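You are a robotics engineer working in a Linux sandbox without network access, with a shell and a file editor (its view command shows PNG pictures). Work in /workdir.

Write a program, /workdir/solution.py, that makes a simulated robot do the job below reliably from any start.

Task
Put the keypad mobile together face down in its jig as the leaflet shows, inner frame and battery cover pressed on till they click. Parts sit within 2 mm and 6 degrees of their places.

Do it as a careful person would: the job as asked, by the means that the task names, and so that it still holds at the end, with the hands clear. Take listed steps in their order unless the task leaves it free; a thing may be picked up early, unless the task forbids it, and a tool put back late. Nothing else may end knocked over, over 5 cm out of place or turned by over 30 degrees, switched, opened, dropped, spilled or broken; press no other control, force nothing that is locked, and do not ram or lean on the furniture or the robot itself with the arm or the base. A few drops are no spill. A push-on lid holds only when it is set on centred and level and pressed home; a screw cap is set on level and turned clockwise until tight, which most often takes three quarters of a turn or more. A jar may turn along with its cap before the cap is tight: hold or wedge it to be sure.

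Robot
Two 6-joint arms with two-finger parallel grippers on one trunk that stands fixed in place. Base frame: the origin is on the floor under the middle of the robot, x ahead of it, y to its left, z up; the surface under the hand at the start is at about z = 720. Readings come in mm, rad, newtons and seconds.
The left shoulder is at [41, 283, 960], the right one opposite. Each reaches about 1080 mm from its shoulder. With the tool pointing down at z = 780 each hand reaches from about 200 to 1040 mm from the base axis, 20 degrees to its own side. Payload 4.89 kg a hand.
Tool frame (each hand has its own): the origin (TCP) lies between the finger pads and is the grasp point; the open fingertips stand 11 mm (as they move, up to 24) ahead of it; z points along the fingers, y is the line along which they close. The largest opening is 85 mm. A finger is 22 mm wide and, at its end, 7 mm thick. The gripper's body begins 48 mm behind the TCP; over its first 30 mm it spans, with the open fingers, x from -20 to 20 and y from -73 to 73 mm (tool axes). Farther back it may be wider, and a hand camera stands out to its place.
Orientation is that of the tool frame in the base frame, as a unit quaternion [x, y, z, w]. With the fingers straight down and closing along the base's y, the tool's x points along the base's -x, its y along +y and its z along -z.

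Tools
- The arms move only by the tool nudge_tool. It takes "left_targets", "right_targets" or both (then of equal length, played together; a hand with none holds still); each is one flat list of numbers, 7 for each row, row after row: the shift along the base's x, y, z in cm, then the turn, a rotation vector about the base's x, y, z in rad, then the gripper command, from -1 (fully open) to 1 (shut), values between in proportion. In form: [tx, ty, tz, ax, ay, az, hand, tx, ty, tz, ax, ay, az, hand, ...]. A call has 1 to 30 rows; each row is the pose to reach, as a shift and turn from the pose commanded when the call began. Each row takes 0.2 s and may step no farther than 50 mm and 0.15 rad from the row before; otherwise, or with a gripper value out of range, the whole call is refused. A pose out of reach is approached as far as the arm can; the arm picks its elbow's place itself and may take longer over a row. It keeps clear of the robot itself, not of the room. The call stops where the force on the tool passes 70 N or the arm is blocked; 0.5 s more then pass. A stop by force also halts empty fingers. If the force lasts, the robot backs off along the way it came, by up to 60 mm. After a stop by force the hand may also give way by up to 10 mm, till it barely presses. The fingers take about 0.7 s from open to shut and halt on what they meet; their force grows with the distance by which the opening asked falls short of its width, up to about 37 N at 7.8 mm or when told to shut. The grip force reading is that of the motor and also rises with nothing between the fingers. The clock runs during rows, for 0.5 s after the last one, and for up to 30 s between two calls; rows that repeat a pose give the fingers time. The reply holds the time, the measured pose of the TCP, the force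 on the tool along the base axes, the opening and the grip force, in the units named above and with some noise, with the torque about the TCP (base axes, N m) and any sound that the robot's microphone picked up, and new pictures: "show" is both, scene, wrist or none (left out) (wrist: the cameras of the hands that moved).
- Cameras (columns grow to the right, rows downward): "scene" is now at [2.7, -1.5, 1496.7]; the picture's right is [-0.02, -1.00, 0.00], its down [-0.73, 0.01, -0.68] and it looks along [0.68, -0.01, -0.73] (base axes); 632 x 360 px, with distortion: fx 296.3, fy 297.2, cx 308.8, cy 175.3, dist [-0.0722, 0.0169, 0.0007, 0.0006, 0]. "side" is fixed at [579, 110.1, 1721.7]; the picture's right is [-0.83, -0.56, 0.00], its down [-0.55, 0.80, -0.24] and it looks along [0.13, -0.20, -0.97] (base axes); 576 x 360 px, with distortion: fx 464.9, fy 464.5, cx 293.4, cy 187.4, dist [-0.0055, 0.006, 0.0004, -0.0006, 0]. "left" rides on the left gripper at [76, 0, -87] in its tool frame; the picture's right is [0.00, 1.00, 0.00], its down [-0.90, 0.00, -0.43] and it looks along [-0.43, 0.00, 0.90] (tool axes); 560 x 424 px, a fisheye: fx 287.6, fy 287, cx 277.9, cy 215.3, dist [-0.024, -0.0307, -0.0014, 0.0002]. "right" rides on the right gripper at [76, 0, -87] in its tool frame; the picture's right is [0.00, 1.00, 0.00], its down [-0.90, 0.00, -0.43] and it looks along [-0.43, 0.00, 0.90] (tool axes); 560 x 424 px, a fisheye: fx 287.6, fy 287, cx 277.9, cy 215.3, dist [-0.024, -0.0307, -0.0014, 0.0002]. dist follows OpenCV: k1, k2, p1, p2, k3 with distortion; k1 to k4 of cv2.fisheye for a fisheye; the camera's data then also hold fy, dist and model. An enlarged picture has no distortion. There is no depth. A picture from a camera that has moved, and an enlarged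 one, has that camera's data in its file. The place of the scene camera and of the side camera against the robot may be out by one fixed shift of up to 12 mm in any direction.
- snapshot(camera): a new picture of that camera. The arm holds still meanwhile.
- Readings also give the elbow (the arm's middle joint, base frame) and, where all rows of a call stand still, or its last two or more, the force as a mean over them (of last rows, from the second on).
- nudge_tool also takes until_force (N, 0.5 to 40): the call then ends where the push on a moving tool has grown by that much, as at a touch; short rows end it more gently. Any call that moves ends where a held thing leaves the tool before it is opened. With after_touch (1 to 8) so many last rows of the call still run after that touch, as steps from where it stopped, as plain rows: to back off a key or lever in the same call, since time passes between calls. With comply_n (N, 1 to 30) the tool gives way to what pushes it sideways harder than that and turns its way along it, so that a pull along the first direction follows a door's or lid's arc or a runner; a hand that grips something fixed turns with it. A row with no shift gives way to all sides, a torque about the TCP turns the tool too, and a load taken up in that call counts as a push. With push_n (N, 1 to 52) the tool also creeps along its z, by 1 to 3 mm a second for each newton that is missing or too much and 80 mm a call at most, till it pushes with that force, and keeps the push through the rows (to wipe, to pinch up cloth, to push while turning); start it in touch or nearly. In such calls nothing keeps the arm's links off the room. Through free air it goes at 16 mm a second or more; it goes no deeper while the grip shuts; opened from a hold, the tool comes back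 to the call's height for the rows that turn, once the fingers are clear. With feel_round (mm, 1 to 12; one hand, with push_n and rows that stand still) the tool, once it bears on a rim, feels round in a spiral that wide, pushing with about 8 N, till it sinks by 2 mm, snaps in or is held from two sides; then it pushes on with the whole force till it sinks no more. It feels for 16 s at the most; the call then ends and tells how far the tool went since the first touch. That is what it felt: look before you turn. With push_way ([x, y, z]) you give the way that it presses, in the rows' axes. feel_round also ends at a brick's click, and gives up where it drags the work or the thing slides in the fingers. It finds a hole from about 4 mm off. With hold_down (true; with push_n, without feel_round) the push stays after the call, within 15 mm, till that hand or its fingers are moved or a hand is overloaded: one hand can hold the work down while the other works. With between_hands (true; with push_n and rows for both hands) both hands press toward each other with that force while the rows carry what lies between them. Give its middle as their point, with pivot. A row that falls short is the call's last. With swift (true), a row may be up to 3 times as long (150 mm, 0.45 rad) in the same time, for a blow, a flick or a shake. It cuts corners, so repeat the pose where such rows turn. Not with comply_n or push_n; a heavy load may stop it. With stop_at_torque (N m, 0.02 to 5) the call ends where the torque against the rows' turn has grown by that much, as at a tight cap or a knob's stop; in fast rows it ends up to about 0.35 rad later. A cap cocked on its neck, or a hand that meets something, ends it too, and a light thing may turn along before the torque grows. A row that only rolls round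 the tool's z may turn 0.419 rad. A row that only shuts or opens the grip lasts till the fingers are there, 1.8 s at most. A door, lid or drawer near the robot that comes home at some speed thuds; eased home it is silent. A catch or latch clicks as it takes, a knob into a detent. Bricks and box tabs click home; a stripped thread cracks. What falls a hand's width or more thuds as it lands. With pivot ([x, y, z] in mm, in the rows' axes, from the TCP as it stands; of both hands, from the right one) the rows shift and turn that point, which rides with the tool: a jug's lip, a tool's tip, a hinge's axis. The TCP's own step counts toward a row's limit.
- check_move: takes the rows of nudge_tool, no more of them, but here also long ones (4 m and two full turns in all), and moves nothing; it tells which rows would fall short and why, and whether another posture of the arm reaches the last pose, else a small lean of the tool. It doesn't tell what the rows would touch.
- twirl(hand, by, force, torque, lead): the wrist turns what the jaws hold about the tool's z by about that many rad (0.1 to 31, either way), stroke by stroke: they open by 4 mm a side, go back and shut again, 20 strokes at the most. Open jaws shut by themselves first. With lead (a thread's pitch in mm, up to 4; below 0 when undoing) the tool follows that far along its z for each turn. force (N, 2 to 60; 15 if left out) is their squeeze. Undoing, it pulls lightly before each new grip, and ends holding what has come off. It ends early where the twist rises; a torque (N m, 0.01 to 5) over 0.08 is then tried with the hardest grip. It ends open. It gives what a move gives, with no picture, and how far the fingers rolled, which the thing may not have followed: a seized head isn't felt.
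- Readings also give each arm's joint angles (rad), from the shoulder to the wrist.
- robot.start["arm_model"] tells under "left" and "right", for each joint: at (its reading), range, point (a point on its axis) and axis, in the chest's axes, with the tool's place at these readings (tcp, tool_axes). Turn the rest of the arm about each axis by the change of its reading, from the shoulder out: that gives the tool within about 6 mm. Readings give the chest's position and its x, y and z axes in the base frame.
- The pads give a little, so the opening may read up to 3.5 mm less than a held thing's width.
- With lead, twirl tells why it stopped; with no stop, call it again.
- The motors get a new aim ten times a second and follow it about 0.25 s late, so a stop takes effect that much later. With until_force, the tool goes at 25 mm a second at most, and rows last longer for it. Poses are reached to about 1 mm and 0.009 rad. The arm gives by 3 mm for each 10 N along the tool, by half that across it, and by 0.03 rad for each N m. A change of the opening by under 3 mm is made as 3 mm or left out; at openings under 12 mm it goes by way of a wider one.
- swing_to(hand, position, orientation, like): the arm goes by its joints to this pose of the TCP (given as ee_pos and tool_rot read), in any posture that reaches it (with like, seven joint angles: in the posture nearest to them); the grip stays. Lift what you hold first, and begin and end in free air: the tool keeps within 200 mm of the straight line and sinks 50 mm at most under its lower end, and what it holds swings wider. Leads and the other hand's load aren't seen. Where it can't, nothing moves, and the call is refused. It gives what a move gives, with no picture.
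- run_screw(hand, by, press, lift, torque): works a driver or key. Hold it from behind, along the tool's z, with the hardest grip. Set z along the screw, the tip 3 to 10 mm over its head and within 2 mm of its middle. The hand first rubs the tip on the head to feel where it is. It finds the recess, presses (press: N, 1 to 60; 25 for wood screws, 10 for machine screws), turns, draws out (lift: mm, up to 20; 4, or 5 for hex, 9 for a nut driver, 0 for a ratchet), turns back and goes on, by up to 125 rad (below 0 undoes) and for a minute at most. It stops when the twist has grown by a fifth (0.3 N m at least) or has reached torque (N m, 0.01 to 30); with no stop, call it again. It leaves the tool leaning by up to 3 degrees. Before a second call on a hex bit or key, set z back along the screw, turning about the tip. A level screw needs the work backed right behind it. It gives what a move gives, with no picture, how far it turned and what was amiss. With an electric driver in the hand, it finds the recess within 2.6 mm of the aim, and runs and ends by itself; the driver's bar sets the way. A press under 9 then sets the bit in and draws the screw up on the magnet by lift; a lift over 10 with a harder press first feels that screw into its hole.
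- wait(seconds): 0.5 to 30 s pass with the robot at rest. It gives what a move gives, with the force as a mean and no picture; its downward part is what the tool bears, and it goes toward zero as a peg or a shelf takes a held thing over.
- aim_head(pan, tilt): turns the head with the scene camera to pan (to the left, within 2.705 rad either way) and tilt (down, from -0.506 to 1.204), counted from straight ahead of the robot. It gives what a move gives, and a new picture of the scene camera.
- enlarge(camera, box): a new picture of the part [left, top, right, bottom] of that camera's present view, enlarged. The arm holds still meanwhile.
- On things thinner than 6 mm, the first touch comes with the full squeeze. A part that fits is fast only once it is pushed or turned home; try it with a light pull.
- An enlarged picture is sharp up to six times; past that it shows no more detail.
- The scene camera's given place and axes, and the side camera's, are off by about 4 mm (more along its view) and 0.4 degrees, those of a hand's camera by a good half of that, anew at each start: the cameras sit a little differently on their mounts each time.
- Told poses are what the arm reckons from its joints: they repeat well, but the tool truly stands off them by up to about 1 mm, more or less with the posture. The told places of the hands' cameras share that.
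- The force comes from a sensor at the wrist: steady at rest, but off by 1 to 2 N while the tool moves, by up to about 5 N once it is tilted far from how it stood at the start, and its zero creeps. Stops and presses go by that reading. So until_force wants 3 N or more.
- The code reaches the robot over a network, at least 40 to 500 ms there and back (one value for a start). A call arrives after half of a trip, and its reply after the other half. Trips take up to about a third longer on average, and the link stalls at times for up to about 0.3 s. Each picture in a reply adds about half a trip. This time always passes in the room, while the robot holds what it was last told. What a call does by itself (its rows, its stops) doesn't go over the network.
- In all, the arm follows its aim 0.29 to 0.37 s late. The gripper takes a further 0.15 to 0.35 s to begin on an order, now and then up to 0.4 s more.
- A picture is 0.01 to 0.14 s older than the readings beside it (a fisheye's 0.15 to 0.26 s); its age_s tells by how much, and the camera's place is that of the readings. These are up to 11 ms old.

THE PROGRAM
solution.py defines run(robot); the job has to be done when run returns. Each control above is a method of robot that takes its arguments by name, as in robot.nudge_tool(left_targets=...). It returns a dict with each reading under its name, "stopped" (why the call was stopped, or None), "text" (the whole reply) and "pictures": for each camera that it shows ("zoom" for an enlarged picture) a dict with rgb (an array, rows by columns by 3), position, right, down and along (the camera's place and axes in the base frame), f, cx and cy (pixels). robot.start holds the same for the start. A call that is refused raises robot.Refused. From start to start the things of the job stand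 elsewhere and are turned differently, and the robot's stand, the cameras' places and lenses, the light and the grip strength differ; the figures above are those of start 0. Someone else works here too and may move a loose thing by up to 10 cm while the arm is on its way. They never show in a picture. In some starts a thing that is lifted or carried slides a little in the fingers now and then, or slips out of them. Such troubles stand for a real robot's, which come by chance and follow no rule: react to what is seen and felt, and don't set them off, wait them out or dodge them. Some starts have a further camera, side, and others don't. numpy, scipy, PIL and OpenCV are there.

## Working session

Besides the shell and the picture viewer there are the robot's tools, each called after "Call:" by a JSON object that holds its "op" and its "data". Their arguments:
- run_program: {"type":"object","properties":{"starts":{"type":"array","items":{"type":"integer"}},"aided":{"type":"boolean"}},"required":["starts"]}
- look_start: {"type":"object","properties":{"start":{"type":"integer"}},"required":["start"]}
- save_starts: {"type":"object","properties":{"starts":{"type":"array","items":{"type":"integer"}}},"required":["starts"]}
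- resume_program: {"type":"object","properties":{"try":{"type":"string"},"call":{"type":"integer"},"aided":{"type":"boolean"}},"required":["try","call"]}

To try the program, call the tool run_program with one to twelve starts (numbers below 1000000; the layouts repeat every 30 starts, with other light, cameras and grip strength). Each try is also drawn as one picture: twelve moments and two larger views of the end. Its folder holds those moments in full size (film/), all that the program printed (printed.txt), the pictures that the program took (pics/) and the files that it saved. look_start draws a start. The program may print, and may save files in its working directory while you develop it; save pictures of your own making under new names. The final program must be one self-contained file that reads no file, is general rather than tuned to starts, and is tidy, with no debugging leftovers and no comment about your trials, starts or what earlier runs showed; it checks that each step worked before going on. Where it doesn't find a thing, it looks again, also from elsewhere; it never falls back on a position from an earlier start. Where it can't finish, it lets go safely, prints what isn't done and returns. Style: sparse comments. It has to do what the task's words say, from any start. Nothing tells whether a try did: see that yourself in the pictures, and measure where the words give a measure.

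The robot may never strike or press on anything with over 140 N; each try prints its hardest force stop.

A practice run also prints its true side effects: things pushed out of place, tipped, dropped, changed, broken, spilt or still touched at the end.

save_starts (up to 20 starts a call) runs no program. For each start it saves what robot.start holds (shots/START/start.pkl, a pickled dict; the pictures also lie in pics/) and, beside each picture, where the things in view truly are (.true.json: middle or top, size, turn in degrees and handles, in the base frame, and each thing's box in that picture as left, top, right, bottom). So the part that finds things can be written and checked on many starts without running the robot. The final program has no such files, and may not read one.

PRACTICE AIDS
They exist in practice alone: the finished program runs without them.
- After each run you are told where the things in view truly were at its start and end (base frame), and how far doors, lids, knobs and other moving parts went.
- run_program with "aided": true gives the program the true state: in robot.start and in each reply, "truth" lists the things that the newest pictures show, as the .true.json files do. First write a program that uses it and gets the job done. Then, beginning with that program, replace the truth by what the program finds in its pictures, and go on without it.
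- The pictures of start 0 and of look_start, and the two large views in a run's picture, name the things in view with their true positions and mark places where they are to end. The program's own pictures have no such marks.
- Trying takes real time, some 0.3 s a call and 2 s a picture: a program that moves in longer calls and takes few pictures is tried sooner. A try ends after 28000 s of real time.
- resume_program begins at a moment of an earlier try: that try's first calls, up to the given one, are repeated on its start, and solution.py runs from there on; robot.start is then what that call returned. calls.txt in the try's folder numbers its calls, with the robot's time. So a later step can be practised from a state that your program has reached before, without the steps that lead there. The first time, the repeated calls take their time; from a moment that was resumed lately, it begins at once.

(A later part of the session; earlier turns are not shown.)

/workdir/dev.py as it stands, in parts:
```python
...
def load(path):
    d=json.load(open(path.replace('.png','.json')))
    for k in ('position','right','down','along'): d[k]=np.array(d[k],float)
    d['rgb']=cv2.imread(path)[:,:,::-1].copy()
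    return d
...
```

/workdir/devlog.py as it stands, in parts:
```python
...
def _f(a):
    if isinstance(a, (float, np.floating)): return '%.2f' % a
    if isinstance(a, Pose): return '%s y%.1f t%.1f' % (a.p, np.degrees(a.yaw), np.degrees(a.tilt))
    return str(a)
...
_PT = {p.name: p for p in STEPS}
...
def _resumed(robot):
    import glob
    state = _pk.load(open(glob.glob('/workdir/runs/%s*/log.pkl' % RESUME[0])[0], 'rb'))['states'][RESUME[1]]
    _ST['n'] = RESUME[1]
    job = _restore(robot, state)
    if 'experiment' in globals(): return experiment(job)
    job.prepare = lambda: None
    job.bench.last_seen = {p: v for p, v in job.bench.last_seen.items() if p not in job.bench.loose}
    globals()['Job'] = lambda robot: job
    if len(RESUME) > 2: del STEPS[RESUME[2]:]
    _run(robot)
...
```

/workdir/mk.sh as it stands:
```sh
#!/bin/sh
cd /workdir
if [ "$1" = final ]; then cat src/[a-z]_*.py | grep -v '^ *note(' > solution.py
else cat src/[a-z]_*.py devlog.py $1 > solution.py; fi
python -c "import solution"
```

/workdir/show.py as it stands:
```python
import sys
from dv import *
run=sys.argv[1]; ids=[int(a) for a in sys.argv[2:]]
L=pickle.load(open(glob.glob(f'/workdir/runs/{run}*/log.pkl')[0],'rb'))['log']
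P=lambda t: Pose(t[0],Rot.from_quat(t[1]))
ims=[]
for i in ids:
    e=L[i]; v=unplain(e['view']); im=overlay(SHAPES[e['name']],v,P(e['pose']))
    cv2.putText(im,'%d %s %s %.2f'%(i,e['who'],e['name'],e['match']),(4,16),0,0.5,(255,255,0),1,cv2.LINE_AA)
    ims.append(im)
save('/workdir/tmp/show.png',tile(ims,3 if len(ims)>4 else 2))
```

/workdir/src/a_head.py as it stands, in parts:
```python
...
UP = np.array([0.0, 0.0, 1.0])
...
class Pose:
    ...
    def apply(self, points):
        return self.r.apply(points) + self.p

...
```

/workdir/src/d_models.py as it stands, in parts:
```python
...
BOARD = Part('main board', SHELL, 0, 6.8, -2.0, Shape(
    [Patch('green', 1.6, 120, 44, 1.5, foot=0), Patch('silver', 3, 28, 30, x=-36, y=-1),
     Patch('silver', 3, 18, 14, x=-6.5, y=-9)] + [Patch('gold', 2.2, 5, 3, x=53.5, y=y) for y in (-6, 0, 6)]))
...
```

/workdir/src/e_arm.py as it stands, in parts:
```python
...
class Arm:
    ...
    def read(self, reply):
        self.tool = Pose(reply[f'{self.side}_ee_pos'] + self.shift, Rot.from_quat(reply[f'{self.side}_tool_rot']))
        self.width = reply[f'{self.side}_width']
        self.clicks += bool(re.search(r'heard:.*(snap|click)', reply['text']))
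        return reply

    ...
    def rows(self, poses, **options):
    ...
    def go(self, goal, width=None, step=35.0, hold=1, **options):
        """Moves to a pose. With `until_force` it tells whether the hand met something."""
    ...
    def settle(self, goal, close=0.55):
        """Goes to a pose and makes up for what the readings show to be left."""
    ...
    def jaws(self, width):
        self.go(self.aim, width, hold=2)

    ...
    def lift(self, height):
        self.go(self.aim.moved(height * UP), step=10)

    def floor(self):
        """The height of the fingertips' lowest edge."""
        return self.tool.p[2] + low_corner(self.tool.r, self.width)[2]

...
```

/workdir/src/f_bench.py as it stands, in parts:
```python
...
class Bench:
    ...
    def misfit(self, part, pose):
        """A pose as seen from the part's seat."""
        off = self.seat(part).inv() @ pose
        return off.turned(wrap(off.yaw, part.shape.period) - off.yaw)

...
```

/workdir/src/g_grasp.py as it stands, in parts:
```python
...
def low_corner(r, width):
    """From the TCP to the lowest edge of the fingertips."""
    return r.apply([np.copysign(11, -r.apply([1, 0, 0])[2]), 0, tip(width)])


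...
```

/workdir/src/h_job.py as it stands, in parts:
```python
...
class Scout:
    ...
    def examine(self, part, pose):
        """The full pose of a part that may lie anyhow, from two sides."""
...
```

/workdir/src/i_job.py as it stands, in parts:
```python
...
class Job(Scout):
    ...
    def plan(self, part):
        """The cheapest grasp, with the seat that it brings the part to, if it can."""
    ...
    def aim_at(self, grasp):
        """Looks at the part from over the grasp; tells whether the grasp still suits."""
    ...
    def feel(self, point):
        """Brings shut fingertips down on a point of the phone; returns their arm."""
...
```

```bash
cd /workdir && sed -n '196,206p' runs/032_start1/calls.txt | cut -c1-400; echo; sed -n '214,224p' runs/032_start11/calls.txt | cut -c1-400; ls runs/032_start1/film runs/032_start11/pics | head -80; python show.py 032_start11 45 46 && cp tmp/show.png tmp/s11.png; python show.py 032_start1 38 39
```

```text
196 496.7 s nudge_tool
197 497.1 s enlarge
198 500.4 s nudge_tool
199 504.9 s nudge_tool
200 506.4 s nudge_tool
201 507.9 s nudge_tool
202 510.9 s nudge_tool
203 514.0 s nudge_tool
204 515.7 s nudge_tool
205 521.2 s nudge_tool
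206 522.9 s nudge_tool

214 454.3 s enlarge
215 457.0 s nudge_tool
216 461.4 s nudge_tool
217 462.6 s nudge_tool
218 463.8 s nudge_tool
219 467.1 s nudge_tool
220 468.4 s nudge_tool
221 471.6 s nudge_tool
222 473.0 s nudge_tool
223 478.2 s nudge_tool
224 479.8 s nudge_tool
runs/032_start1/film:
00_0s.png
01_22s.png
02_57s.png
03_80s.png
04_140s.png
05_206s.png
06_258s.png
07_360s.png
08_447s.png
09_555s.png
10_760s.png
11_810s.png

runs/032_start11/pics:
000_left.json
000_left.png
000_right.json
000_right.png
000_scene.json
000_scene.png
000_side.json
000_side.png
005_zoom.json
005_zoom.png
008_zoom.json
008_zoom.png
013_zoom.json
013_zoom.png
017_zoom.json
017_zoom.png
021_zoom.json
021_zoom.png
025_zoom.json
025_zoom.png
028_zoom.json
028_zoom.png
032_zoom.json
032_zoom.png
038_zoom.json
038_zoom.png
042_zoom.json
042_zoom.png
045_zoom.json
045_zoom.png
049_zoom.json
049_zoom.png
066_zoom.json
066_zoom.png
074_zoom.json
074_zoom.png
080_zoom.json
080_zoom.png
082_zoom.json
082_zoom.png
098_zoom.json
098_zoom.png
103_zoom.json
103_zoom.png
107_zoom.json
107_zoom.png
111_zoom.json
111_zoom.png
116_zoom.json
116_zoom.png
123_zoom.json
123_zoom.png
128_zoom.json
128_zoom.png
130_zoom.json
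130_zoom.png
147_zoom.json
147_zoom.png
151_zoom.json
151_zoom.png
158_zoom.json
158_zoom.png
163_zoom.json
163_zoom.png
165_zoom.json
```

View /workdir/tmp/s11.png

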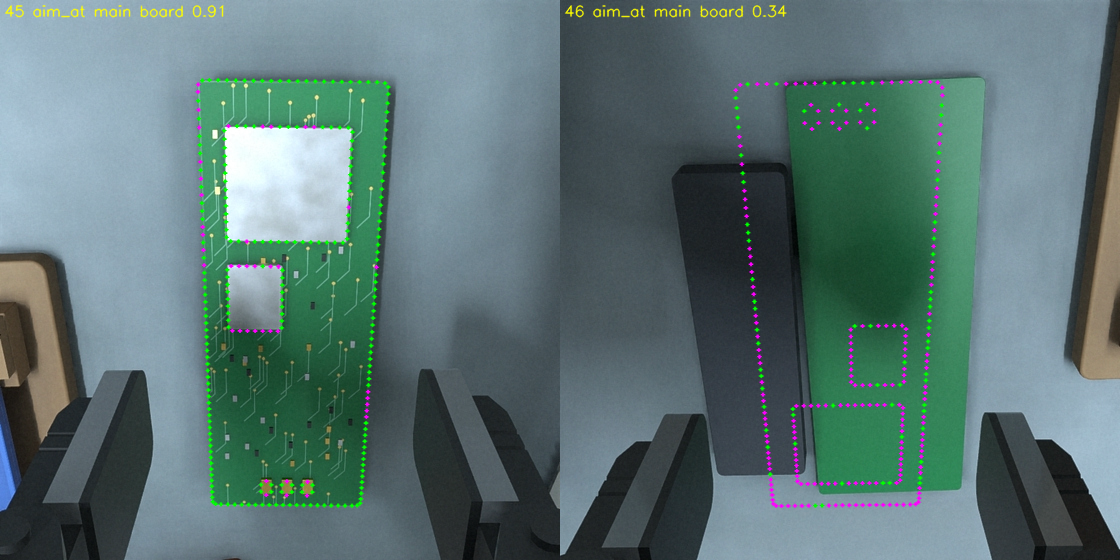

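View /workdir/tmp/show.png

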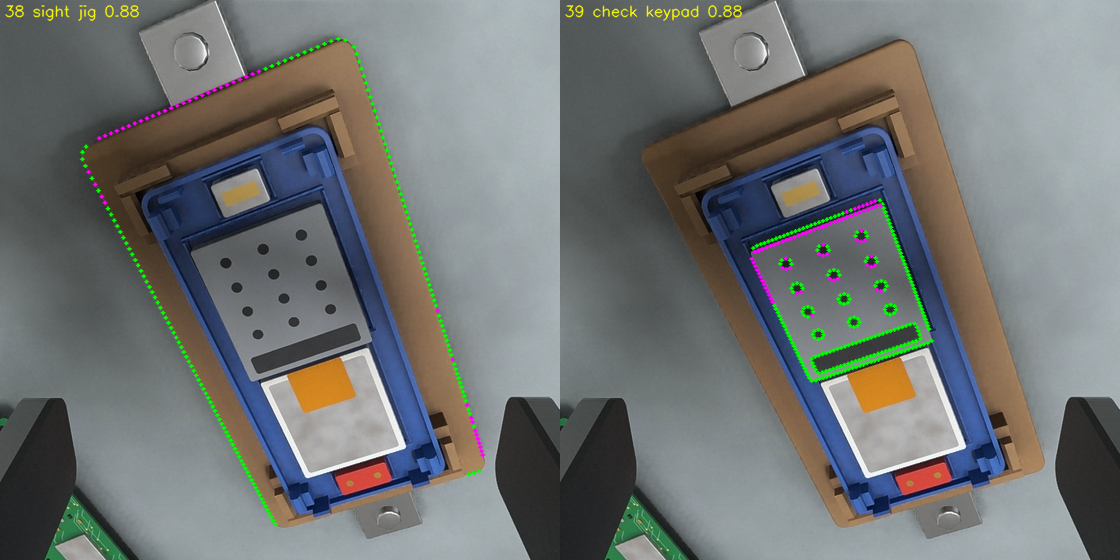

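```bash
cd /workdir && sed -i "s#glob.glob(f'/workdir/runs/{run}\*/log.pkl')#sorted(glob.glob(f'/workdir/runs/{run}*/log.pkl'),key=len)#" show.py && sed -i "s#glob.glob('/workdir/runs/%s\*/log.pkl' % RESUME\[0\])\[0\]#sorted(glob.glob('/workdir/runs/%s*/log.pkl' % RESUME[0]), key=len)[0]#" devlog.py && grep -n "log.pkl" show.py devlog.py && cat > tmp/e1.py <<'EOF'
RESUME=('032_start1',192)
def experiment(job):
    bench=job.bench
    grasp,seat=job.plan(BOARD)
    job.aim_at(grasp)
    arm=grasp.arm
    pose=bench.loose[BOARD]
    tool=grasp.tool(pose)
    low=low_corner(tool.r,42)[2]
    arm.settle(Pose([*tool.p[:2],735-low],tool.r),0.8)
    for squeeze in (42.5,0):
      for hold in (-5,-4,-3,-2,-1):
        arm.settle(Pose([*tool.p[:2],728+hold-low],tool.r))
        h0=arm.tool.p[2]+low-728
        arm.command=float(np.clip(1-2*squeeze/85,-1,1))
        r=arm.read(arm.robot.nudge_tool(**{arm.side+'_targets':[0,0,0,0,0,0,arm.command]*3}))
        print('squeeze',squeeze,'hold',hold,'h0 %.2f'%h0,'w',arm.width,'h %.2f'%(arm.floor()-728),'F',r[arm.side+'_wrist_force'],r[arm.side+'_finger_force'],r['stopped'])
        if arm.width<40: return
        arm.jaws(53)
        if hold<=-2 and False: pass
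        if squeeze and hold==-2: break
EOF
./mk.sh tmp/e1.py
```

```text
show.py:4:L=pickle.load(open(sorted(glob.glob(f'/workdir/runs/{run}*/log.pkl'),key=len)[0],'rb'))['log']
devlog.py:90:    state = _pk.load(open(sorted(glob.glob('/workdir/runs/%s*/log.pkl' % RESUME[0]), key=len)[0], 'rb'))['states'][RESUME[1]]
devlog.py:108:        _pk.dump(dict(log=_LOG, charts=_ST.get('charts'), states=_ST.get('states')), open('log.pkl', 'wb'))
```

Call:
{"op": "resume_program", "data": {"try": "032_start1", "call": 192}}

```text
start 1: the program ran to its end; ended at 545 s after 31 calls; force stops 0; side effects: kp board is still touched; picture: runs/033_start1/film.png
truly, at the start (base frame, mm): blue front shell middle [693.0, -237.0, 725.0], turned -161.0 degrees; red earpiece middle [638.0, 27.0, 722.0], turned 41.0 degrees; silver charging socket middle [832.0, 88.0, 722.0], turned -64.0 degrees; white display middle [733.0, 18.0, 722.0], turned 144.0 degrees; grey keypad middle [913.0, 78.0, 723.0], turned 36.0 degrees; green main board middle [909.0, -84.0, 730.0], turned -79.0 degrees; yellow torch lamp middle [751.0, -328.0, 723.0], turned 57.0 degrees; black phone camera middle [693.0, -97.0, 723.0], turned 68.0 degrees; gold vibration motor middle [881.0, -323.0, 723.0], turned -23.0 degrees; orange ringer middle [637.0, -73.0, 723.0], turned -70.0 degrees; keypad mobile battery middle [870.0, -201.0, 723.0], turned -106.0 degrees; grey inner frame middle [560.0, -108.0, 725.0], turned -93.0 degrees; blue battery cover middle [723.0, 167.0, 724.0], turned 167.0 degrees; return label middle [823.0, 255.0, 795.0], turned -90.0 degrees; brown mailer right inner wall middle [672.0, 317.0, 721.0], turned to 0.0 degrees (shut 90.0, open 0.0); brown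 mailer right wall top middle [672.0, 349.0, 721.0], turned to 0.0 degrees (shut 90.0, open 0.0)
truly, at the end (base frame, mm): blue front shell middle [790.0, -81.0, 741.0], turned -90.0 degrees; red earpiece middle [791.0, -27.0, 740.0], turned 90.0 degrees; silver charging socket middle [790.0, -136.0, 740.0], turned -90.0 degrees; white display middle [791.0, -56.0, 740.0], turned -90.0 degrees; grey keypad middle [790.0, -104.0, 740.0], turned -90.0 degrees; green main board middle [892.0, -87.0, 729.0], turned -79.0 degrees; yellow torch lamp middle [751.0, -328.0, 723.0], turned 57.0 degrees; black phone camera middle [632.0, -121.0, 723.0], turned 68.0 degrees; gold vibration motor middle [881.0, -323.0, 723.0], turned -23.0 degrees; orange ringer middle [637.0, -73.0, 723.0], turned -70.0 degrees; keypad mobile battery middle [870.0, -201.0, 723.0], turned -106.0 degrees; grey inner frame middle [560.0, -108.0, 725.0], turned -93.0 degrees; blue battery cover middle [723.0, 167.0, 724.0], turned 167.0 degrees; main board rest middle [906.0, -85.0, 724.0], turned -79.0 degrees; keypad mobile leaflet middle [1084.0, -112.0, 853.0], turned -96.0 degrees; label feeder middle [866.0, 255.0, 757.0], turned -90.0 degrees
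truly, parts that move: brown mailer right inner wall turns from 90 (shut) to 0 (open) degrees: 0 at the start, 0 to 0 on the way, 0 at the end; brown mailer right wall top turns from 90 (shut) to 0 (open) degrees: 0 at the start, 0 to 0 on the way, 0 at the end; brown mailer right lid wing turns from 90 (shut) to 0 (open) degrees: 0 at the start, 0 to 0 on the way, 0 at the end; brown mailer front wall turns from 90 (shut) to 0 (open) degrees: 0 at the start, 0 to 0 on the way, 0 at the end; brown mailer left front ear turns from 90 (shut) to 0 (open) degrees: -0 at the start, -0 to -0 on the way, -0 at the end; brown mailer right front ear turns from 90 (shut) to 0 (open) degrees: -0 at the start, -0 to -0 on the way, -0 at the end
squeeze 42.5 hold -5 h0 -4.85 w 44.2 h -4.36 F [0.1, 0.1, 0.4] 35.2 None
squeeze 42.5 hold -4 h0 -3.55 w 44.2 h -3.36 F [0.5, -0.2, 0.1] 4.1 None
squeeze 42.5 hold -3 h0 -2.75 w 44.2 h -2.46 F [0.1, -0.5, 0.0] 18.2 None
squeeze 42.5 hold -2 h0 -1.55 w 44.2 h -1.04 F [0.1, 0.1, 0.3] 35.0 None
squeeze 0 hold -5 h0 -5.25 w 44.2 h -4.64 F [0.1, 0.6, 0.5] 36.8 None
squeeze 0 hold -4 h0 -3.95 w 44.2 h -3.54 F [-0.1, 0.5, 0.1] 36.8 None
squeeze 0 hold -3 h0 -2.55 w 44.2 h -2.24 F [0.0, -0.3, 0.1] 36.4 None
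squeeze 0 hold -2 h0 -2.45 w 0.0 h 1.21 F [0.6, 0.5, 2.0] 27.2 stopped in row 1 (right hand): the held thing left the tool; the commanded pose is now the measured one
real 44s cpu 3s
```

```bash
cd /workdir && cat > tmp/e1.py <<'EOF'
RESUME=('032_start1',192)
def experiment(job):
    bench=job.bench
    grasp,seat=job.plan(BOARD)
    job.aim_at(grasp)
    arm=grasp.arm
    pose=bench.loose[BOARD]
    tool=grasp.tool(pose)
    low=low_corner(tool.r,44)[2]
    arm.settle(Pose([*tool.p[:2],735-low],tool.r),0.8)
    rng=np.random.default_rng(1)
    for squeeze,hold,n in ((41.5,-4,10),(41.5,-3,10),(0,-4.5,10),(41.5,-2,10),(0,-3.5,10),(41.5,-1.2,8)):
        arm.settle(Pose([*tool.p[:2],728+hold-low],tool.r))
        out=[]
        for k in range(n):
            arm.go(Pose(arm.aim.p+[(1,-1,-1,1)[k%4],0,0],arm.aim.r))
            h0=arm.tool.p[2]+low-728
            arm.command=float(np.clip(1-2*squeeze/85,-1,1))
            r=arm.read(arm.robot.nudge_tool(**{arm.side+'_targets':[0,0,0,0,0,0,arm.command]*3}))
            out.append('%.1f/%.1f/%.0f'%(h0,arm.width,r[arm.side+'_finger_force']))
            if arm.width<40: print(squeeze,hold,*out); return
            arm.jaws(53)
        print(squeeze,hold,*out)
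EOF
./mk.sh tmp/e1.py
```

```text
(no output)
```

Call:
{"op": "resume_program", "data": {"try": "032_start1", "call": 192}}

```text
start 1: the program ran to its end; ended at 840 s after 188 calls; force stops 0; side effects: kp board is still touched; picture: runs/034_start1/film.png
truly, at the start (base frame, mm): blue front shell middle [693.0, -237.0, 725.0], turned -161.0 degrees; red earpiece middle [638.0, 27.0, 722.0], turned 41.0 degrees; silver charging socket middle [832.0, 88.0, 722.0], turned -64.0 degrees; white display middle [733.0, 18.0, 722.0], turned 144.0 degrees; grey keypad middle [913.0, 78.0, 723.0], turned 36.0 degrees; green main board middle [909.0, -84.0, 730.0], turned -79.0 degrees; yellow torch lamp middle [751.0, -328.0, 723.0], turned 57.0 degrees; black phone camera middle [693.0, -97.0, 723.0], turned 68.0 degrees; gold vibration motor middle [881.0, -323.0, 723.0], turned -23.0 degrees; orange ringer middle [637.0, -73.0, 723.0], turned -70.0 degrees; keypad mobile battery middle [870.0, -201.0, 723.0], turned -106.0 degrees; grey inner frame middle [560.0, -108.0, 725.0], turned -93.0 degrees; blue battery cover middle [723.0, 167.0, 724.0], turned 167.0 degrees; return label middle [823.0, 255.0, 795.0], turned -90.0 degrees; brown mailer right inner wall middle [672.0, 317.0, 721.0], turned to 0.0 degrees (shut 90.0, open 0.0); brown mailer right wall top middle [672.0, 349.0, 721.0], turned to 0.0 degrees (shut 90.0, open 0.0)
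truly, at the end (base frame, mm): blue front shell middle [790.0, -81.0, 741.0], turned -90.0 degrees; red earpiece middle [791.0, -27.0, 740.0], turned 90.0 degrees; silver charging socket middle [790.0, -136.0, 740.0], turned -90.0 degrees; white display middle [791.0, -56.0, 740.0], turned -90.0 degrees; grey keypad middle [790.0, -104.0, 740.0], turned -90.0 degrees; green main board middle [904.0, -79.0, 730.0], turned -78.0 degrees; yellow torch lamp middle [751.0, -328.0, 723.0], turned 57.0 degrees; black phone camera middle [632.0, -121.0, 723.0], turned 68.0 degrees; gold vibration motor middle [881.0, -323.0, 723.0], turned -23.0 degrees; orange ringer middle [637.0, -73.0, 723.0], turned -70.0 degrees; keypad mobile battery middle [870.0, -201.0, 723.0], turned -106.0 degrees; grey inner frame middle [560.0, -108.0, 725.0], turned -93.0 degrees; blue battery cover middle [723.0, 167.0, 724.0], turned 167.0 degrees; keypad mobile leaflet middle [1084.0, -112.0, 853.0], turned -96.0 degrees; label feeder middle [866.0, 255.0, 757.0], turned -90.0 degrees; brown mailer front wall middle [586.0, 510.0, 721.0], turned to 0.0 degrees (shut 90.0, open 0.0)
truly, parts that move: brown mailer right inner wall turns from 90 (shut) to 0 (open) degrees: 0 at the start, 0 to 0 on the way, 0 at the end; brown mailer right wall top turns from 90 (shut) to 0 (open) degrees: 0 at the start, 0 to 0 on the way, 0 at the end; brown mailer front wall turns from 90 (shut) to 0 (open) degrees: 0 at the start, 0 to 0 on the way, 0 at the end; brown mailer left front ear turns from 90 (shut) to 0 (open) degrees: -0 at the start, -0 to -0 on the way, -0 at the end; brown mailer right front ear turns from 90 (shut) to 0 (open) degrees: -0 at the start, -0 to -0 on the way, -0 at the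 end
41.5 -4 -4.0/44.2/17 -3.6/44.2/18 -4.0/44.2/18 -3.7/44.2/17 -3.7/44.2/18 -3.8/44.2/18 -4.1/44.2/17 -3.9/44.2/17 -3.7/44.2/18 -4.5/44.2/18
41.5 -3 -2.8/44.2/17 -2.8/44.2/18 -3.0/44.2/18 -2.7/44.2/18 -2.5/44.2/17 -3.1/44.2/16 -3.0/44.2/18 -2.8/44.2/17 -2.9/44.2/18 -2.9/44.2/18
0 -4.5 -4.5/44.2/37 -4.7/44.2/37 -4.5/44.2/36 -4.1/44.2/36 -4.2/44.2/36 -4.7/44.2/37 -4.5/44.2/36 -4.5/44.2/37 -4.2/44.2/37 -4.7/44.2/37
41.5 -2 -2.2/44.2/17 -2.5/44.2/18 -2.5/44.2/17 -2.4/44.2/17 -2.2/44.2/18 -2.3/44.2/18 -2.0/44.2/17 -2.3/44.2/17 -2.1/44.2/17 -2.1/44.2/17
0 -3.5 -3.8/44.2/37 -3.8/44.2/37 -3.6/44.2/36 -3.6/44.2/37 -3.3/44.2/37 -3.1/44.2/36 -3.6/44.2/37 -3.5/44.2/36 -3.4/44.2/37 -3.6/44.2/37
41.5 -1.2 -0.9/41.6/0 -1.4/44.2/18 -0.9/44.2/18 -1.1/41.9/0 -1.1/41.9/0 -1.4/38.1/2
real 223s cpu 3s
```

```bash
cd /workdir && sed -n '/== keypad/,/== main/p' runs/032_start7/notes.txt | cut -c1-150; sed -n '/== torch/,/== ringer/p' runs/032_start7/notes.txt| cut -c1-150;  sed -n '/== battery cover/,$p' runs/032_start7/notes.txt| cut -c1-150; python show.py 032_start7 33 35 37 97 101 130
```

```text
[172] == keypad
[172] plan 104.10 left False q 3 lean -8.00 shift -10.00 skew 0.00
[176]   spot#32 aim_at keypad [986.54 181.6  720.11] y100.5 t0.0 d [1.15 0.06 0.11] m 1.00
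[181] gripped 44.00 h 0.51 floor 719.99
[188] plan 3.64 right True q 0 lean 0.00 shift 0.00 skew 0.00
[193]   spot#33 aim_at keypad [779.6  -31.07 720.15] y90.1 t0.0 d [-0.27 -0.79  0.15] m 0.96
[201] gripped 38.40 h 2.70 floor 719.87
[202]   spot#34 in_hand keypad [779.74 -30.37 719.87] y90.8 t0.2 d [0.02 0.77 0.  ] m 0.80
[208]   spot#35 sight jig [889.74 -29.67 720.05] y-89.8 t0.0 d [-0.13  0.62  0.05] m 1.00
[208]   guide [-0.25 -0.04  0.13] y0.1 t0.0 0.85
[210]   spot#36 in_hand keypad [890.03 -51.34 752.59] y-89.4 t0.6 d [ 0.03 -0.08 -0.09] m 0.81
[210] slid [ 0.08  0.03 -0.09] y0.2 t0.2
[213] proud keypad [0.76 0.53 0.9 ]
[214] rubbed keypad [0.36 1.33 0.9 ]
[219] first 0.74
[223]   spot#37 sight jig [889.71 -29.83 719.97] y-89.8 t0.0 d [-0.17  0.46 -0.03] m 1.00
[223]   guide [-0.09  0.28  0.15] y-0.1 t0.0 0.77
[223]   spot#38 check keypad [889.77 -51.06 737.55] y-89.7 t0.2 d [-0.25  1.67  0.06] m 0.72
[223] sits keypad [-1.67 -0.25  0.73] y0.1 t0.3 high 0.67 m 0.72
[226] first 0.84
[231]   spot#39 sight jig [889.8  -30.73 720.18] y-89.9 t0.0 d [-0.07 -0.45  0.18] m 0.88
[231]   guide [-0.2   0.15  0.18] y0.1 t0.0 0.72
[231]   spot#40 check keypad [889.62 -51.57 737.6 ] y-90.3 t0.6 d [-0.4   1.97 -0.01] m 0.78
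[231] sits keypad [-1.97 -0.39  0.53] y-0.5 t0.6 high 0.54 m 0.78
[237] first 0.62
[242]   spot#41 sight jig [889.56 -29.89 720.16] y-89.9 t0.0 d [-0.32  0.4   0.16] m 1.00
[242]   guide [-0.31  0.14  0.13] y-0.0 t0.0 0.87
[242]   spot#42 check keypad [889.5  -50.97 737.57] y-90.0 t0.2 d [-0.25  1.6  -0.14] m 0.75
[242] sits keypad [-1.6  -0.24  0.58] y-0.1 t0.2 high 0.72 m 0.75
[242] TROUBLE the keypad does not sit in its place
[242] -- find keypad
[246]   spot#43 search keypad [893.76 -49.69 720.49] y-89.9 t0.4 d [3.92 3.59 0.49] m 0.51
[246]   spot#44 search keypad [892.07 -50.51 729.73] y-89.9 t3.2 d [  2.2  -20.23   1.93] m 0.80
[246]   spot#45 search keypad [889.48 -51.29 737.37] y-89.9 t2.8 d [ -0.39 -21.01  -1.33] m 0.86
[253]   spot#46 locate keypad [889.52 -50.62 737.01] y-89.7 t2.4 d [ 0.04  0.67 -0.36] m 0.92
[253]   spot#47 locate keypad [889.64 -50.5  737.04] y-89.7 t2.8 d [ 0.16  0.79 -0.34] m 0.95
[253]   spot#48 locate keypad [889.52 -50.63 737.01] y-89.7 t2.4 d [-0.03 -0.08 -0.11] m 0.92
[253]   spot#49 locate keypad [889.64 -50.5  737.02] y-89.7 t2.8 d [ 0.08  0.04 -0.09] m 0.95
[253] examined keypad [889.55 -50.56 737.15] y-89.8 t2.5 0.91
[253] plan 30.22 right False q 2 lean 0.00 shift 0.00 skew 0.00
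[257]   spot#50 aim_at keypad [889.67 -50.75 737.71] y-89.8 t2.5 d [ 0.12 -0.19  0.56] m 0.90
[262] gripped 16.00 h 8.38 floor 740.28
[263] TROUBLE the fingers missed the keypad
[263] plan 42.22 right False q 0 lean 0.00 shift 0.00 skew 0.00
[268]   spot#51 aim_at keypad [890.81 -49.79 737.65] y-90.6 t2.5 d [1.15 0.94 0.51] m 0.98
[273] gripped 38.40 h 2.75 floor 740.25
[280] plan 14.64 right True q 0 lean 0.00 shift 0.00 skew 0.00
[282]   spot#52 aim_at keypad [780.26 -30.38 720.23] y-89.8 t0.0 d [ 0.39 -0.1   0.23] m 0.98
[287] gripped 38.40 h 2.41 floor 719.83
[288]   spot#53 in_hand keypad [780.64 -30.74 719.83] y-89.7 t0.2 d [ 0.07 -0.75  0.  ] m 0.76
[293]   spot#54 sight jig [889.93 -29.74 720.06] y-89.9 t0.0 d [0.06 0.54 0.06] m 1.00
[293]   guide [0.09 0.39 0.14] y-0.2 t0.0 0.71
[295]   spot#55 in_hand keypad [890.33 -52.91 753.13] y-89.7 t0.6 d [-0.02 -0.11 -0.09] m 0.82
[295] slid [ 0.11 -0.02 -0.1 ] y0.1 t0.3
[297] proud keypad [ 0.31 -0.21  0.33]
[298] rubbed keypad [0.01 0.19 0.23]
[303] first -0.66
[307]   spot#56 sight jig [889.64 -29.86 720.2 ] y-89.8 t0.0 d [-0.23  0.42  0.2 ] m 1.00
[307]   guide [-0.02  0.13  0.16] y-0.1 t0.0 0.78
[307]   spot#57 check keypad [889.7  -52.74 736.99] y-89.5 t0.1 d [-0.12  0.09 -0.07] m 0.99
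[307] sits keypad [-0.09 -0.12 -0.07] y0.4 t0.1 high -0.75 m 0.99
[307] == main board
[450] == torch lamp
[450] plan 11.97 left True q 2 lean 6.00 shift 7.50 skew 0.00
[456]   spot#92 aim_at torch lamp [ 815.59 -153.3   720.  ] y-11.3 t0.0 d [ 0.59  0.7  -0.  ] m 0.99
[462] gripped 20.10 h 1.82 floor 720.07
[463]   spot#93 in_hand torch lamp [ 815.49 -153.06  720.07] y-11.6 t0.0 d [0.24 0.01 0.  ] m 1.00
[469]   spot#94 sight jig [889.98 -30.54 720.49] y-90.0 t0.0 d [ 0.11 -0.26  0.49] m 1.00
[469]   guide [0.57 0.07 0.01] y-0.0 t0.0 0.95
[471]   spot#95 in_hand torch lamp [889.16  22.78 760.16] y-90.1 t0.2 d [0.01 0.03 0.03] m 0.99
[471] slid [-0.03  0.01  0.03] y-0.2 t0.1
[475] proud torch lamp [ 0.75 -0.73  1.83]
[476] rubbed torch lamp [ 0.75 -0.83  1.53]
[484] first 1.58
[488]   spot#96 sight jig [889.83 -30.28 720.33] y-90.1 t0.0 d [-0.04 -0.    0.33] m 1.00
[488]   guide [0.1  0.25 0.02] y0.0 t0.0 0.95
[488]   spot#97 check torch lamp [890.13  23.2  749.57] y-89.5 t0.0 d [ 0.02 -0.91  0.02] m 0.68
[488] sits torch lamp [0.91 0.02 1.5 ] y0.5 t0.0 high 1.48 m 0.68
[492] first 1.82
[496]   spot#98 sight jig [889.73 -30.7  720.01] y-90.1 t0.0 d [-0.14 -0.42  0.01] m 1.00
[496]   guide [0.1  0.19 0.09] y0.2 t0.0 0.92
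[496]   spot#99 check torch lamp [890.11  23.04 749.6 ] y-89.7 t0.1 d [ 0.3  -0.66 -0.  ] m 0.68
[496] sits torch lamp [0.66 0.3  1.81] y0.2 t0.0 high 1.82 m 0.68
[501] first 1.74
[506]   spot#100 sight jig [889.37 -29.72 720.1 ] y-90.1 t0.0 d [-0.5   0.56  0.1 ] m 1.00
[506]   guide [0.06 0.13 0.  ] y0.0 t0.0 0.64
[506]   spot#101 check torch lamp [889.39  24.2  749.66] y-89.7 t0.0 d [-0.16 -0.51  0.01] m 0.52
[506] sits torch lamp [ 0.51 -0.16  1.85] y0.3 t0.0 high 1.84 m 0.52
[506] TROUBLE the torch lamp does not sit in its place
[506] -- find torch lamp
[510]   spot#102 search torch lamp [904.14  26.86 719.95] y-1.4 t0.0 d [14.19  2.64 -0.05] m 0.48
[510]   spot#103 search torch lamp [895.58  22.65 728.84] y-88.3 t3.2 d [ 5.71 52.93  1.04] m 0.44
[510]   spot#104 search torch lamp [888.72  23.67 749.82] y-89.8 t1.4 d [-1.15 53.95  0.12] m 0.59
[517]   spot#105 locate torch lamp [889.53  22.88 749.18] y-89.8 t14.1 d [ 0.81 -0.78 -0.64] m 0.90
[517]   spot#106 locate torch lamp [889.56  22.7  749.01] y-89.3 t12.9 d [ 0.84 -0.97 -0.82] m 0.97
[517]   spot#107 locate torch lamp [889.66  22.68 748.69] y-89.7 t14.0 d [ 0.06 -0.14 -0.04] m 0.90
[517]   spot#108 locate torch lamp [889.88  22.99 747.96] y-89.8 t14.4 d [ 0.27  0.18 -0.76] m 0.96
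[517] examined torch lamp [889.66  22.71 748.75] y-89.7 t13.9 0.95
[517] plan 33.03 left False q 0 lean 0.00 shift 7.50 skew 0.00
[522]   spot#109 aim_at torch lamp [889.46  22.42 748.83] y-90.0 t13.9 d [-0.2  -0.29  0.08] m 0.99
[529] gripped 20.10 h 2.00 floor 748.37
[536] plan 2.57 left True q 0 lean 0.00 shift 7.50 skew 0.00
[538]   spot#110 aim_at torch lamp [779.52 -30.88 720.06] y-90.5 t0.0 d [-0.35 -0.6   0.06] m 0.99
[543] gripped 20.10 h 1.63 floor 719.98
[544]   spot#111 in_hand torch lamp [779.05 -30.96 719.98] y-90.5 t0.0 d [-0.02  0.52  0.  ] m 0.99
[550]   spot#112 sight jig [889.9  -30.42 720.01] y-90.0 t0.0 d [ 0.03 -0.14  0.01] m 1.00
[550]   guide [ 0.16 -0.16  0.06] y-0.0 t0.0 0.91
[552]   spot#113 in_hand torch lamp [889.42  23.48 760.75] y90.0 t0.1 d [ 0.   -0.01  0.03] m 1.00
[552] slid [-0.01 -0.    0.03] y0.2 t0.1
[556] proud torch lamp [-0.5   0.12  0.56]
[557] rubbed torch lamp [-0.2   0.12  0.36]
[564] first 0.04
[568]   spot#114 sight jig [890.15 -30.2  720.29] y-90.1 t0.0 d [0.27 0.08 0.29] m 1.00
[568]   guide [-0.13  0.11 -0.03] y-0.0 t0.0 0.95
[568]   spot#115 check torch lamp [890.49  24.57 747.98] y-90.2 t0.1 d [0.16 0.14 0.  ] m 0.98
[568] sits torch lamp [-0.14  0.16  0.  ] y-0.1 t0.1 high -0.07 m 0.98
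[568] == ringer
[632] == battery cover
[632] plan 3.79 right True q 0 lean 0.00 shift 0.00 skew 0.00
[636]   spot#128 aim_at battery cover [733.87 180.11 720.14] y-87.8 t0.1 d [1.87 0.11 0.14] m 0.98
[642] gripped 55.90 h 1.41 floor 720.03
[643]   spot#129 in_hand battery cover [733.91 180.18 720.04] y-87.8 t0.0 d [-0.01  0.01  0.01] m 0.79
[648]   spot#130 sight jig [889.94 -29.89 720.06] y-89.8 t0.0 d [0.06 0.39 0.06] m 0.18
[648] TROUBLE the jig is not seen in its place
[656] plan 3.79 right True q 2 lean 0.00 shift 0.00 skew 0.00
[661]   spot#131 aim_at battery cover [750.1  -29.45 720.14] y-89.6 t0.0 d [0.23 0.83 0.14] m 0.94
[667] gripped 55.90 h 1.93 floor 719.80
[668]   spot#132 in_hand battery cover [750.15 -28.98 719.8 ] y-89.5 t0.2 d [0.18 0.   0.01] m 0.82
[673]   spot#133 sight jig [890.06 -30.72 719.99] y-89.8 t0.0 d [ 0.19 -0.44 -0.01] m 0.88
[673]   guide [-0.11  0.03  0.01] y0.1 t0.0 0.81
[675]   spot#134 in_hand battery cover [889.74 -31.05 763.62] y-89.6 t0.2 d [-0.08 -1.16  0.82] m 0.97
[675] slid [ 1.15 -0.09  0.82] y-0.1 t0.0
[680] proud battery cover [-0.12 -0.2   2.03]
[681] rubbed battery cover [0.08 0.   1.93]
[687] first 1.31
[691]   spot#135 sight jig [890.18 -30.43 720.21] y-89.8 t0.0 d [ 0.31 -0.15  0.21] m 0.91
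[691]   guide [0. 0. 0.] y0.0 t0.0 0.00
[691]   spot#136 check battery cover [890.49 -30.3  749.5 ] y-89.6 t0.1 d [0.3  0.16 0.48] m 0.97
[691] sits battery cover [-0.16  0.31  1.59] y0.2 t0.1 high 1.11 m 0.97
[695]   SOUND heard: snap
[696] pressed 0 33 1
```

View /workdir/tmp/show.png

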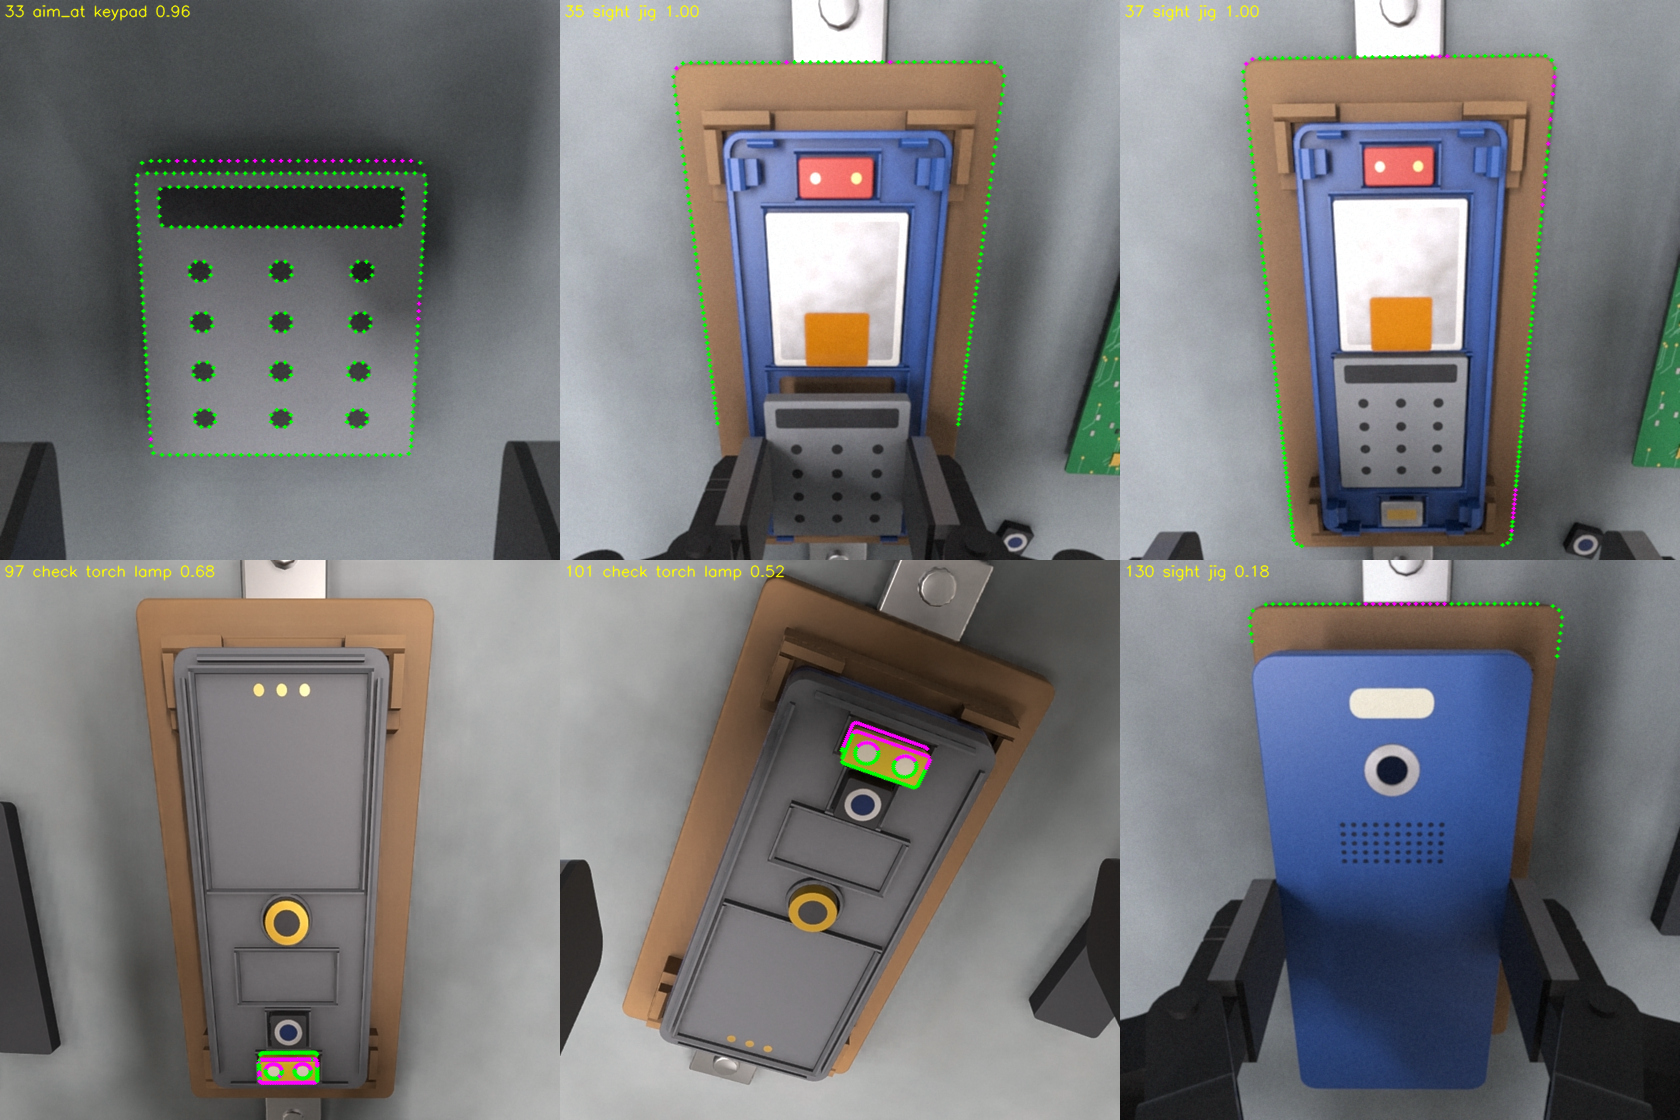

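```bash
cd /workdir && python - <<'EOF'
import pickle
print(sorted(pickle.load(open('runs/032_start7/log.pkl','rb'))['states']))
EOF
cat > tmp/e2.py <<'EOF'
RESUME=('032_start7',506)
PART='torch lamp'
def experiment(job):
    bench=job.bench
    part=_PT[PART]; seat=bench.seat(part)
    def look(pose):
        pose=job.examine(part,pose)
        print('  now',_f(bench.misfit(part,pose)))
        return pose
    pose=look(seat)
    for force,dist in ((3,3.5),(1.5,4),(6,4),(3,7)):
        off=bench.misfit(part,pose)
        if np.linalg.norm(off.p[:2])<0.8: break
        way=-seat.r.apply(off.p)*[1,1,0]; way/=np.linalg.norm(way)
        arm=job.feel(pose.apply(part.crown*UP))
        p0=arm.tool.p
        arm.rows([arm.aim]*3,push_n=force,push_way=[0,0,-1])
        p1=arm.tool.p
        r=arm.robot.nudge_tool(**{arm.side+'_targets':[float(v) for t in list(np.linspace(0,1,8))+[1,1] for v in [*(t*dist*way/10),0,0,0,1]]},push_n=force,push_way=[0,0,-1])
        arm.read(r); arm.aim=arm.tool
        print('drag',force,dist,way,p1-p0,arm.tool.p-p1,r[arm.side+'_wrist_force'],r['text'][:300].split('\n')[0])
        arm.lift(20)
        pose=look(pose)
EOF
./mk.sh tmp/e2.py
```

```text
[47, 76, 106, 140, 172, 242, 307, 340, 374, 422, 450, 506, 568, 599, 632]
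```

Call:
{"op": "resume_program", "data": {"try": "032_start7", "call": 506}}

```text
start 7: the program ran to its end; ended at 1230 s after 71 calls; force stops 0; side effects: none; picture: runs/035_start7/film.png
truly, at the start (base frame, mm): blue front shell middle [768.0, 8.0, 725.0], turned -8.0 degrees; red earpiece middle [924.0, 132.0, 722.0], turned -38.0 degrees; silver charging socket middle [769.0, -133.0, 722.0], turned 173.0 degrees; white display middle [830.0, 234.0, 722.0], turned 139.0 degrees; grey keypad middle [987.0, 182.0, 723.0], turned 101.0 degrees; green main board middle [996.0, -15.0, 730.0], turned -92.0 degrees; yellow torch lamp middle [815.0, -153.0, 723.0], turned 169.0 degrees; black phone camera middle [962.0, -111.0, 723.0], turned -18.0 degrees; gold vibration motor middle [955.0, -275.0, 723.0], turned -108.0 degrees; orange ringer middle [872.0, -226.0, 723.0], turned 98.0 degrees; keypad mobile battery middle [947.0, -201.0, 723.0], turned 146.0 degrees; grey inner frame middle [672.0, -170.0, 725.0], turned 39.0 degrees; blue battery cover middle [734.0, 180.0, 724.0], turned -88.0 degrees; brown mailer right front ear middle [687.0, 440.0, 721.0], turned to -0.0 degrees (shut 90.0, open 0.0); brown mailer right inner wall middle [772.0, 367.0, 721.0], turned to 0.0 degrees (shut 90.0, open 0.0); brown mailer right wall top middle [772.0, 399.0, 721.0], turned to 0.0 degrees (shut 90.0, open 0.0)
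truly, at the end (base frame, mm): blue front shell middle [890.0, -30.0, 741.0], turned -90.0 degrees; red earpiece middle [890.0, 24.0, 740.0], turned -90.0 degrees; silver charging socket middle [889.0, -84.0, 740.0], turned 90.0 degrees; white display middle [890.0, -5.0, 740.0], turned -90.0 degrees; grey keypad middle [890.0, -53.0, 740.0], turned -90.0 degrees; green main board middle [890.0, -30.0, 745.0], turned -90.0 degrees; yellow torch lamp middle [890.0, 24.0, 752.0], turned 90.0 degrees; black phone camera middle [890.0, 10.0, 751.0], turned 90.0 degrees; gold vibration motor middle [889.0, -26.0, 751.0], turned 165.0 degrees; orange ringer middle [872.0, -226.0, 723.0], turned 98.0 degrees; keypad mobile battery middle [947.0, -201.0, 723.0], turned 146.0 degrees; grey inner frame middle [890.0, -30.0, 745.0], turned -90.0 degrees; blue battery cover middle [734.0, 180.0, 724.0], turned -88.0 degrees; main board rest middle [997.0, -16.0, 724.0], turned -93.0 degrees; return label middle [923.0, 305.0, 795.0], turned -90.0 degrees; keypad mobile leaflet middle [1167.0, -52.0, 853.0], turned -88.0 degrees
truly, parts that move: brown mailer right front ear turns from 90 (shut) to 0 (open) degrees: -0 at the start, -0 to -0 on the way, -0 at the end; brown mailer right inner wall turns from 90 (shut) to 0 (open) degrees: 0 at the start, 0 to 0 on the way, 0 at the end; brown mailer right wall top turns from 90 (shut) to 0 (open) degrees: 0 at the start, 0 to 0 on the way, 0 at the end; brown mailer front wall turns from 90 (shut) to 0 (open) degrees: 0 at the start, 0 to 0 on the way, 0 at the end; brown mailer left front ear turns from 90 (shut) to 0 (open) degrees: -0 at the start, -0 to -0 on the way, -0 at the end; brown mailer right lid wing turns from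 90 (shut) to 0 (open) degrees: 0 at the start, 0 to 0 on the way, 0 at the end
  now [ 1.52 -0.37  0.55] y0.5 t13.6
drag 3 3.5 [ 0.24  0.97 -0.  ] [ 0.   0.  -0.1] [ 0.2  2.4 -0.1] [0.1, -2.8, 2.5] time_s: 1110.8
  now [ 1.37 -0.31  1.82] y0.3 t17.6
drag 1.5 4 [ 0.22  0.97 -0.  ] [0.  0.1 0. ] [ 1.   4.5 -0.3] [0.6, -2.1, 0.3] time_s: 1145.8
  now [ 1.65 -0.3   1.76] y-0.1 t22.2
drag 6 4 [ 0.18  0.98 -0.  ] [ 0.   0.  -0.1] [ 0.3  2.8 -0.1] [-0.6, -5.0, 5.5] time_s: 1179.5
  now [ 1.45 -0.49  1.72] y-0.1 t21.1
drag 3 7 [ 0.32  0.95 -0.  ] [-0.1  0.  -0.1] [ 2.2  6.3 -0.6] [-0.5, -3.9, 3.5] time_s: 1213.2
  now [ 1.56 -0.36  2.36] y0.0 t23.0
real 120s cpu 11s
```

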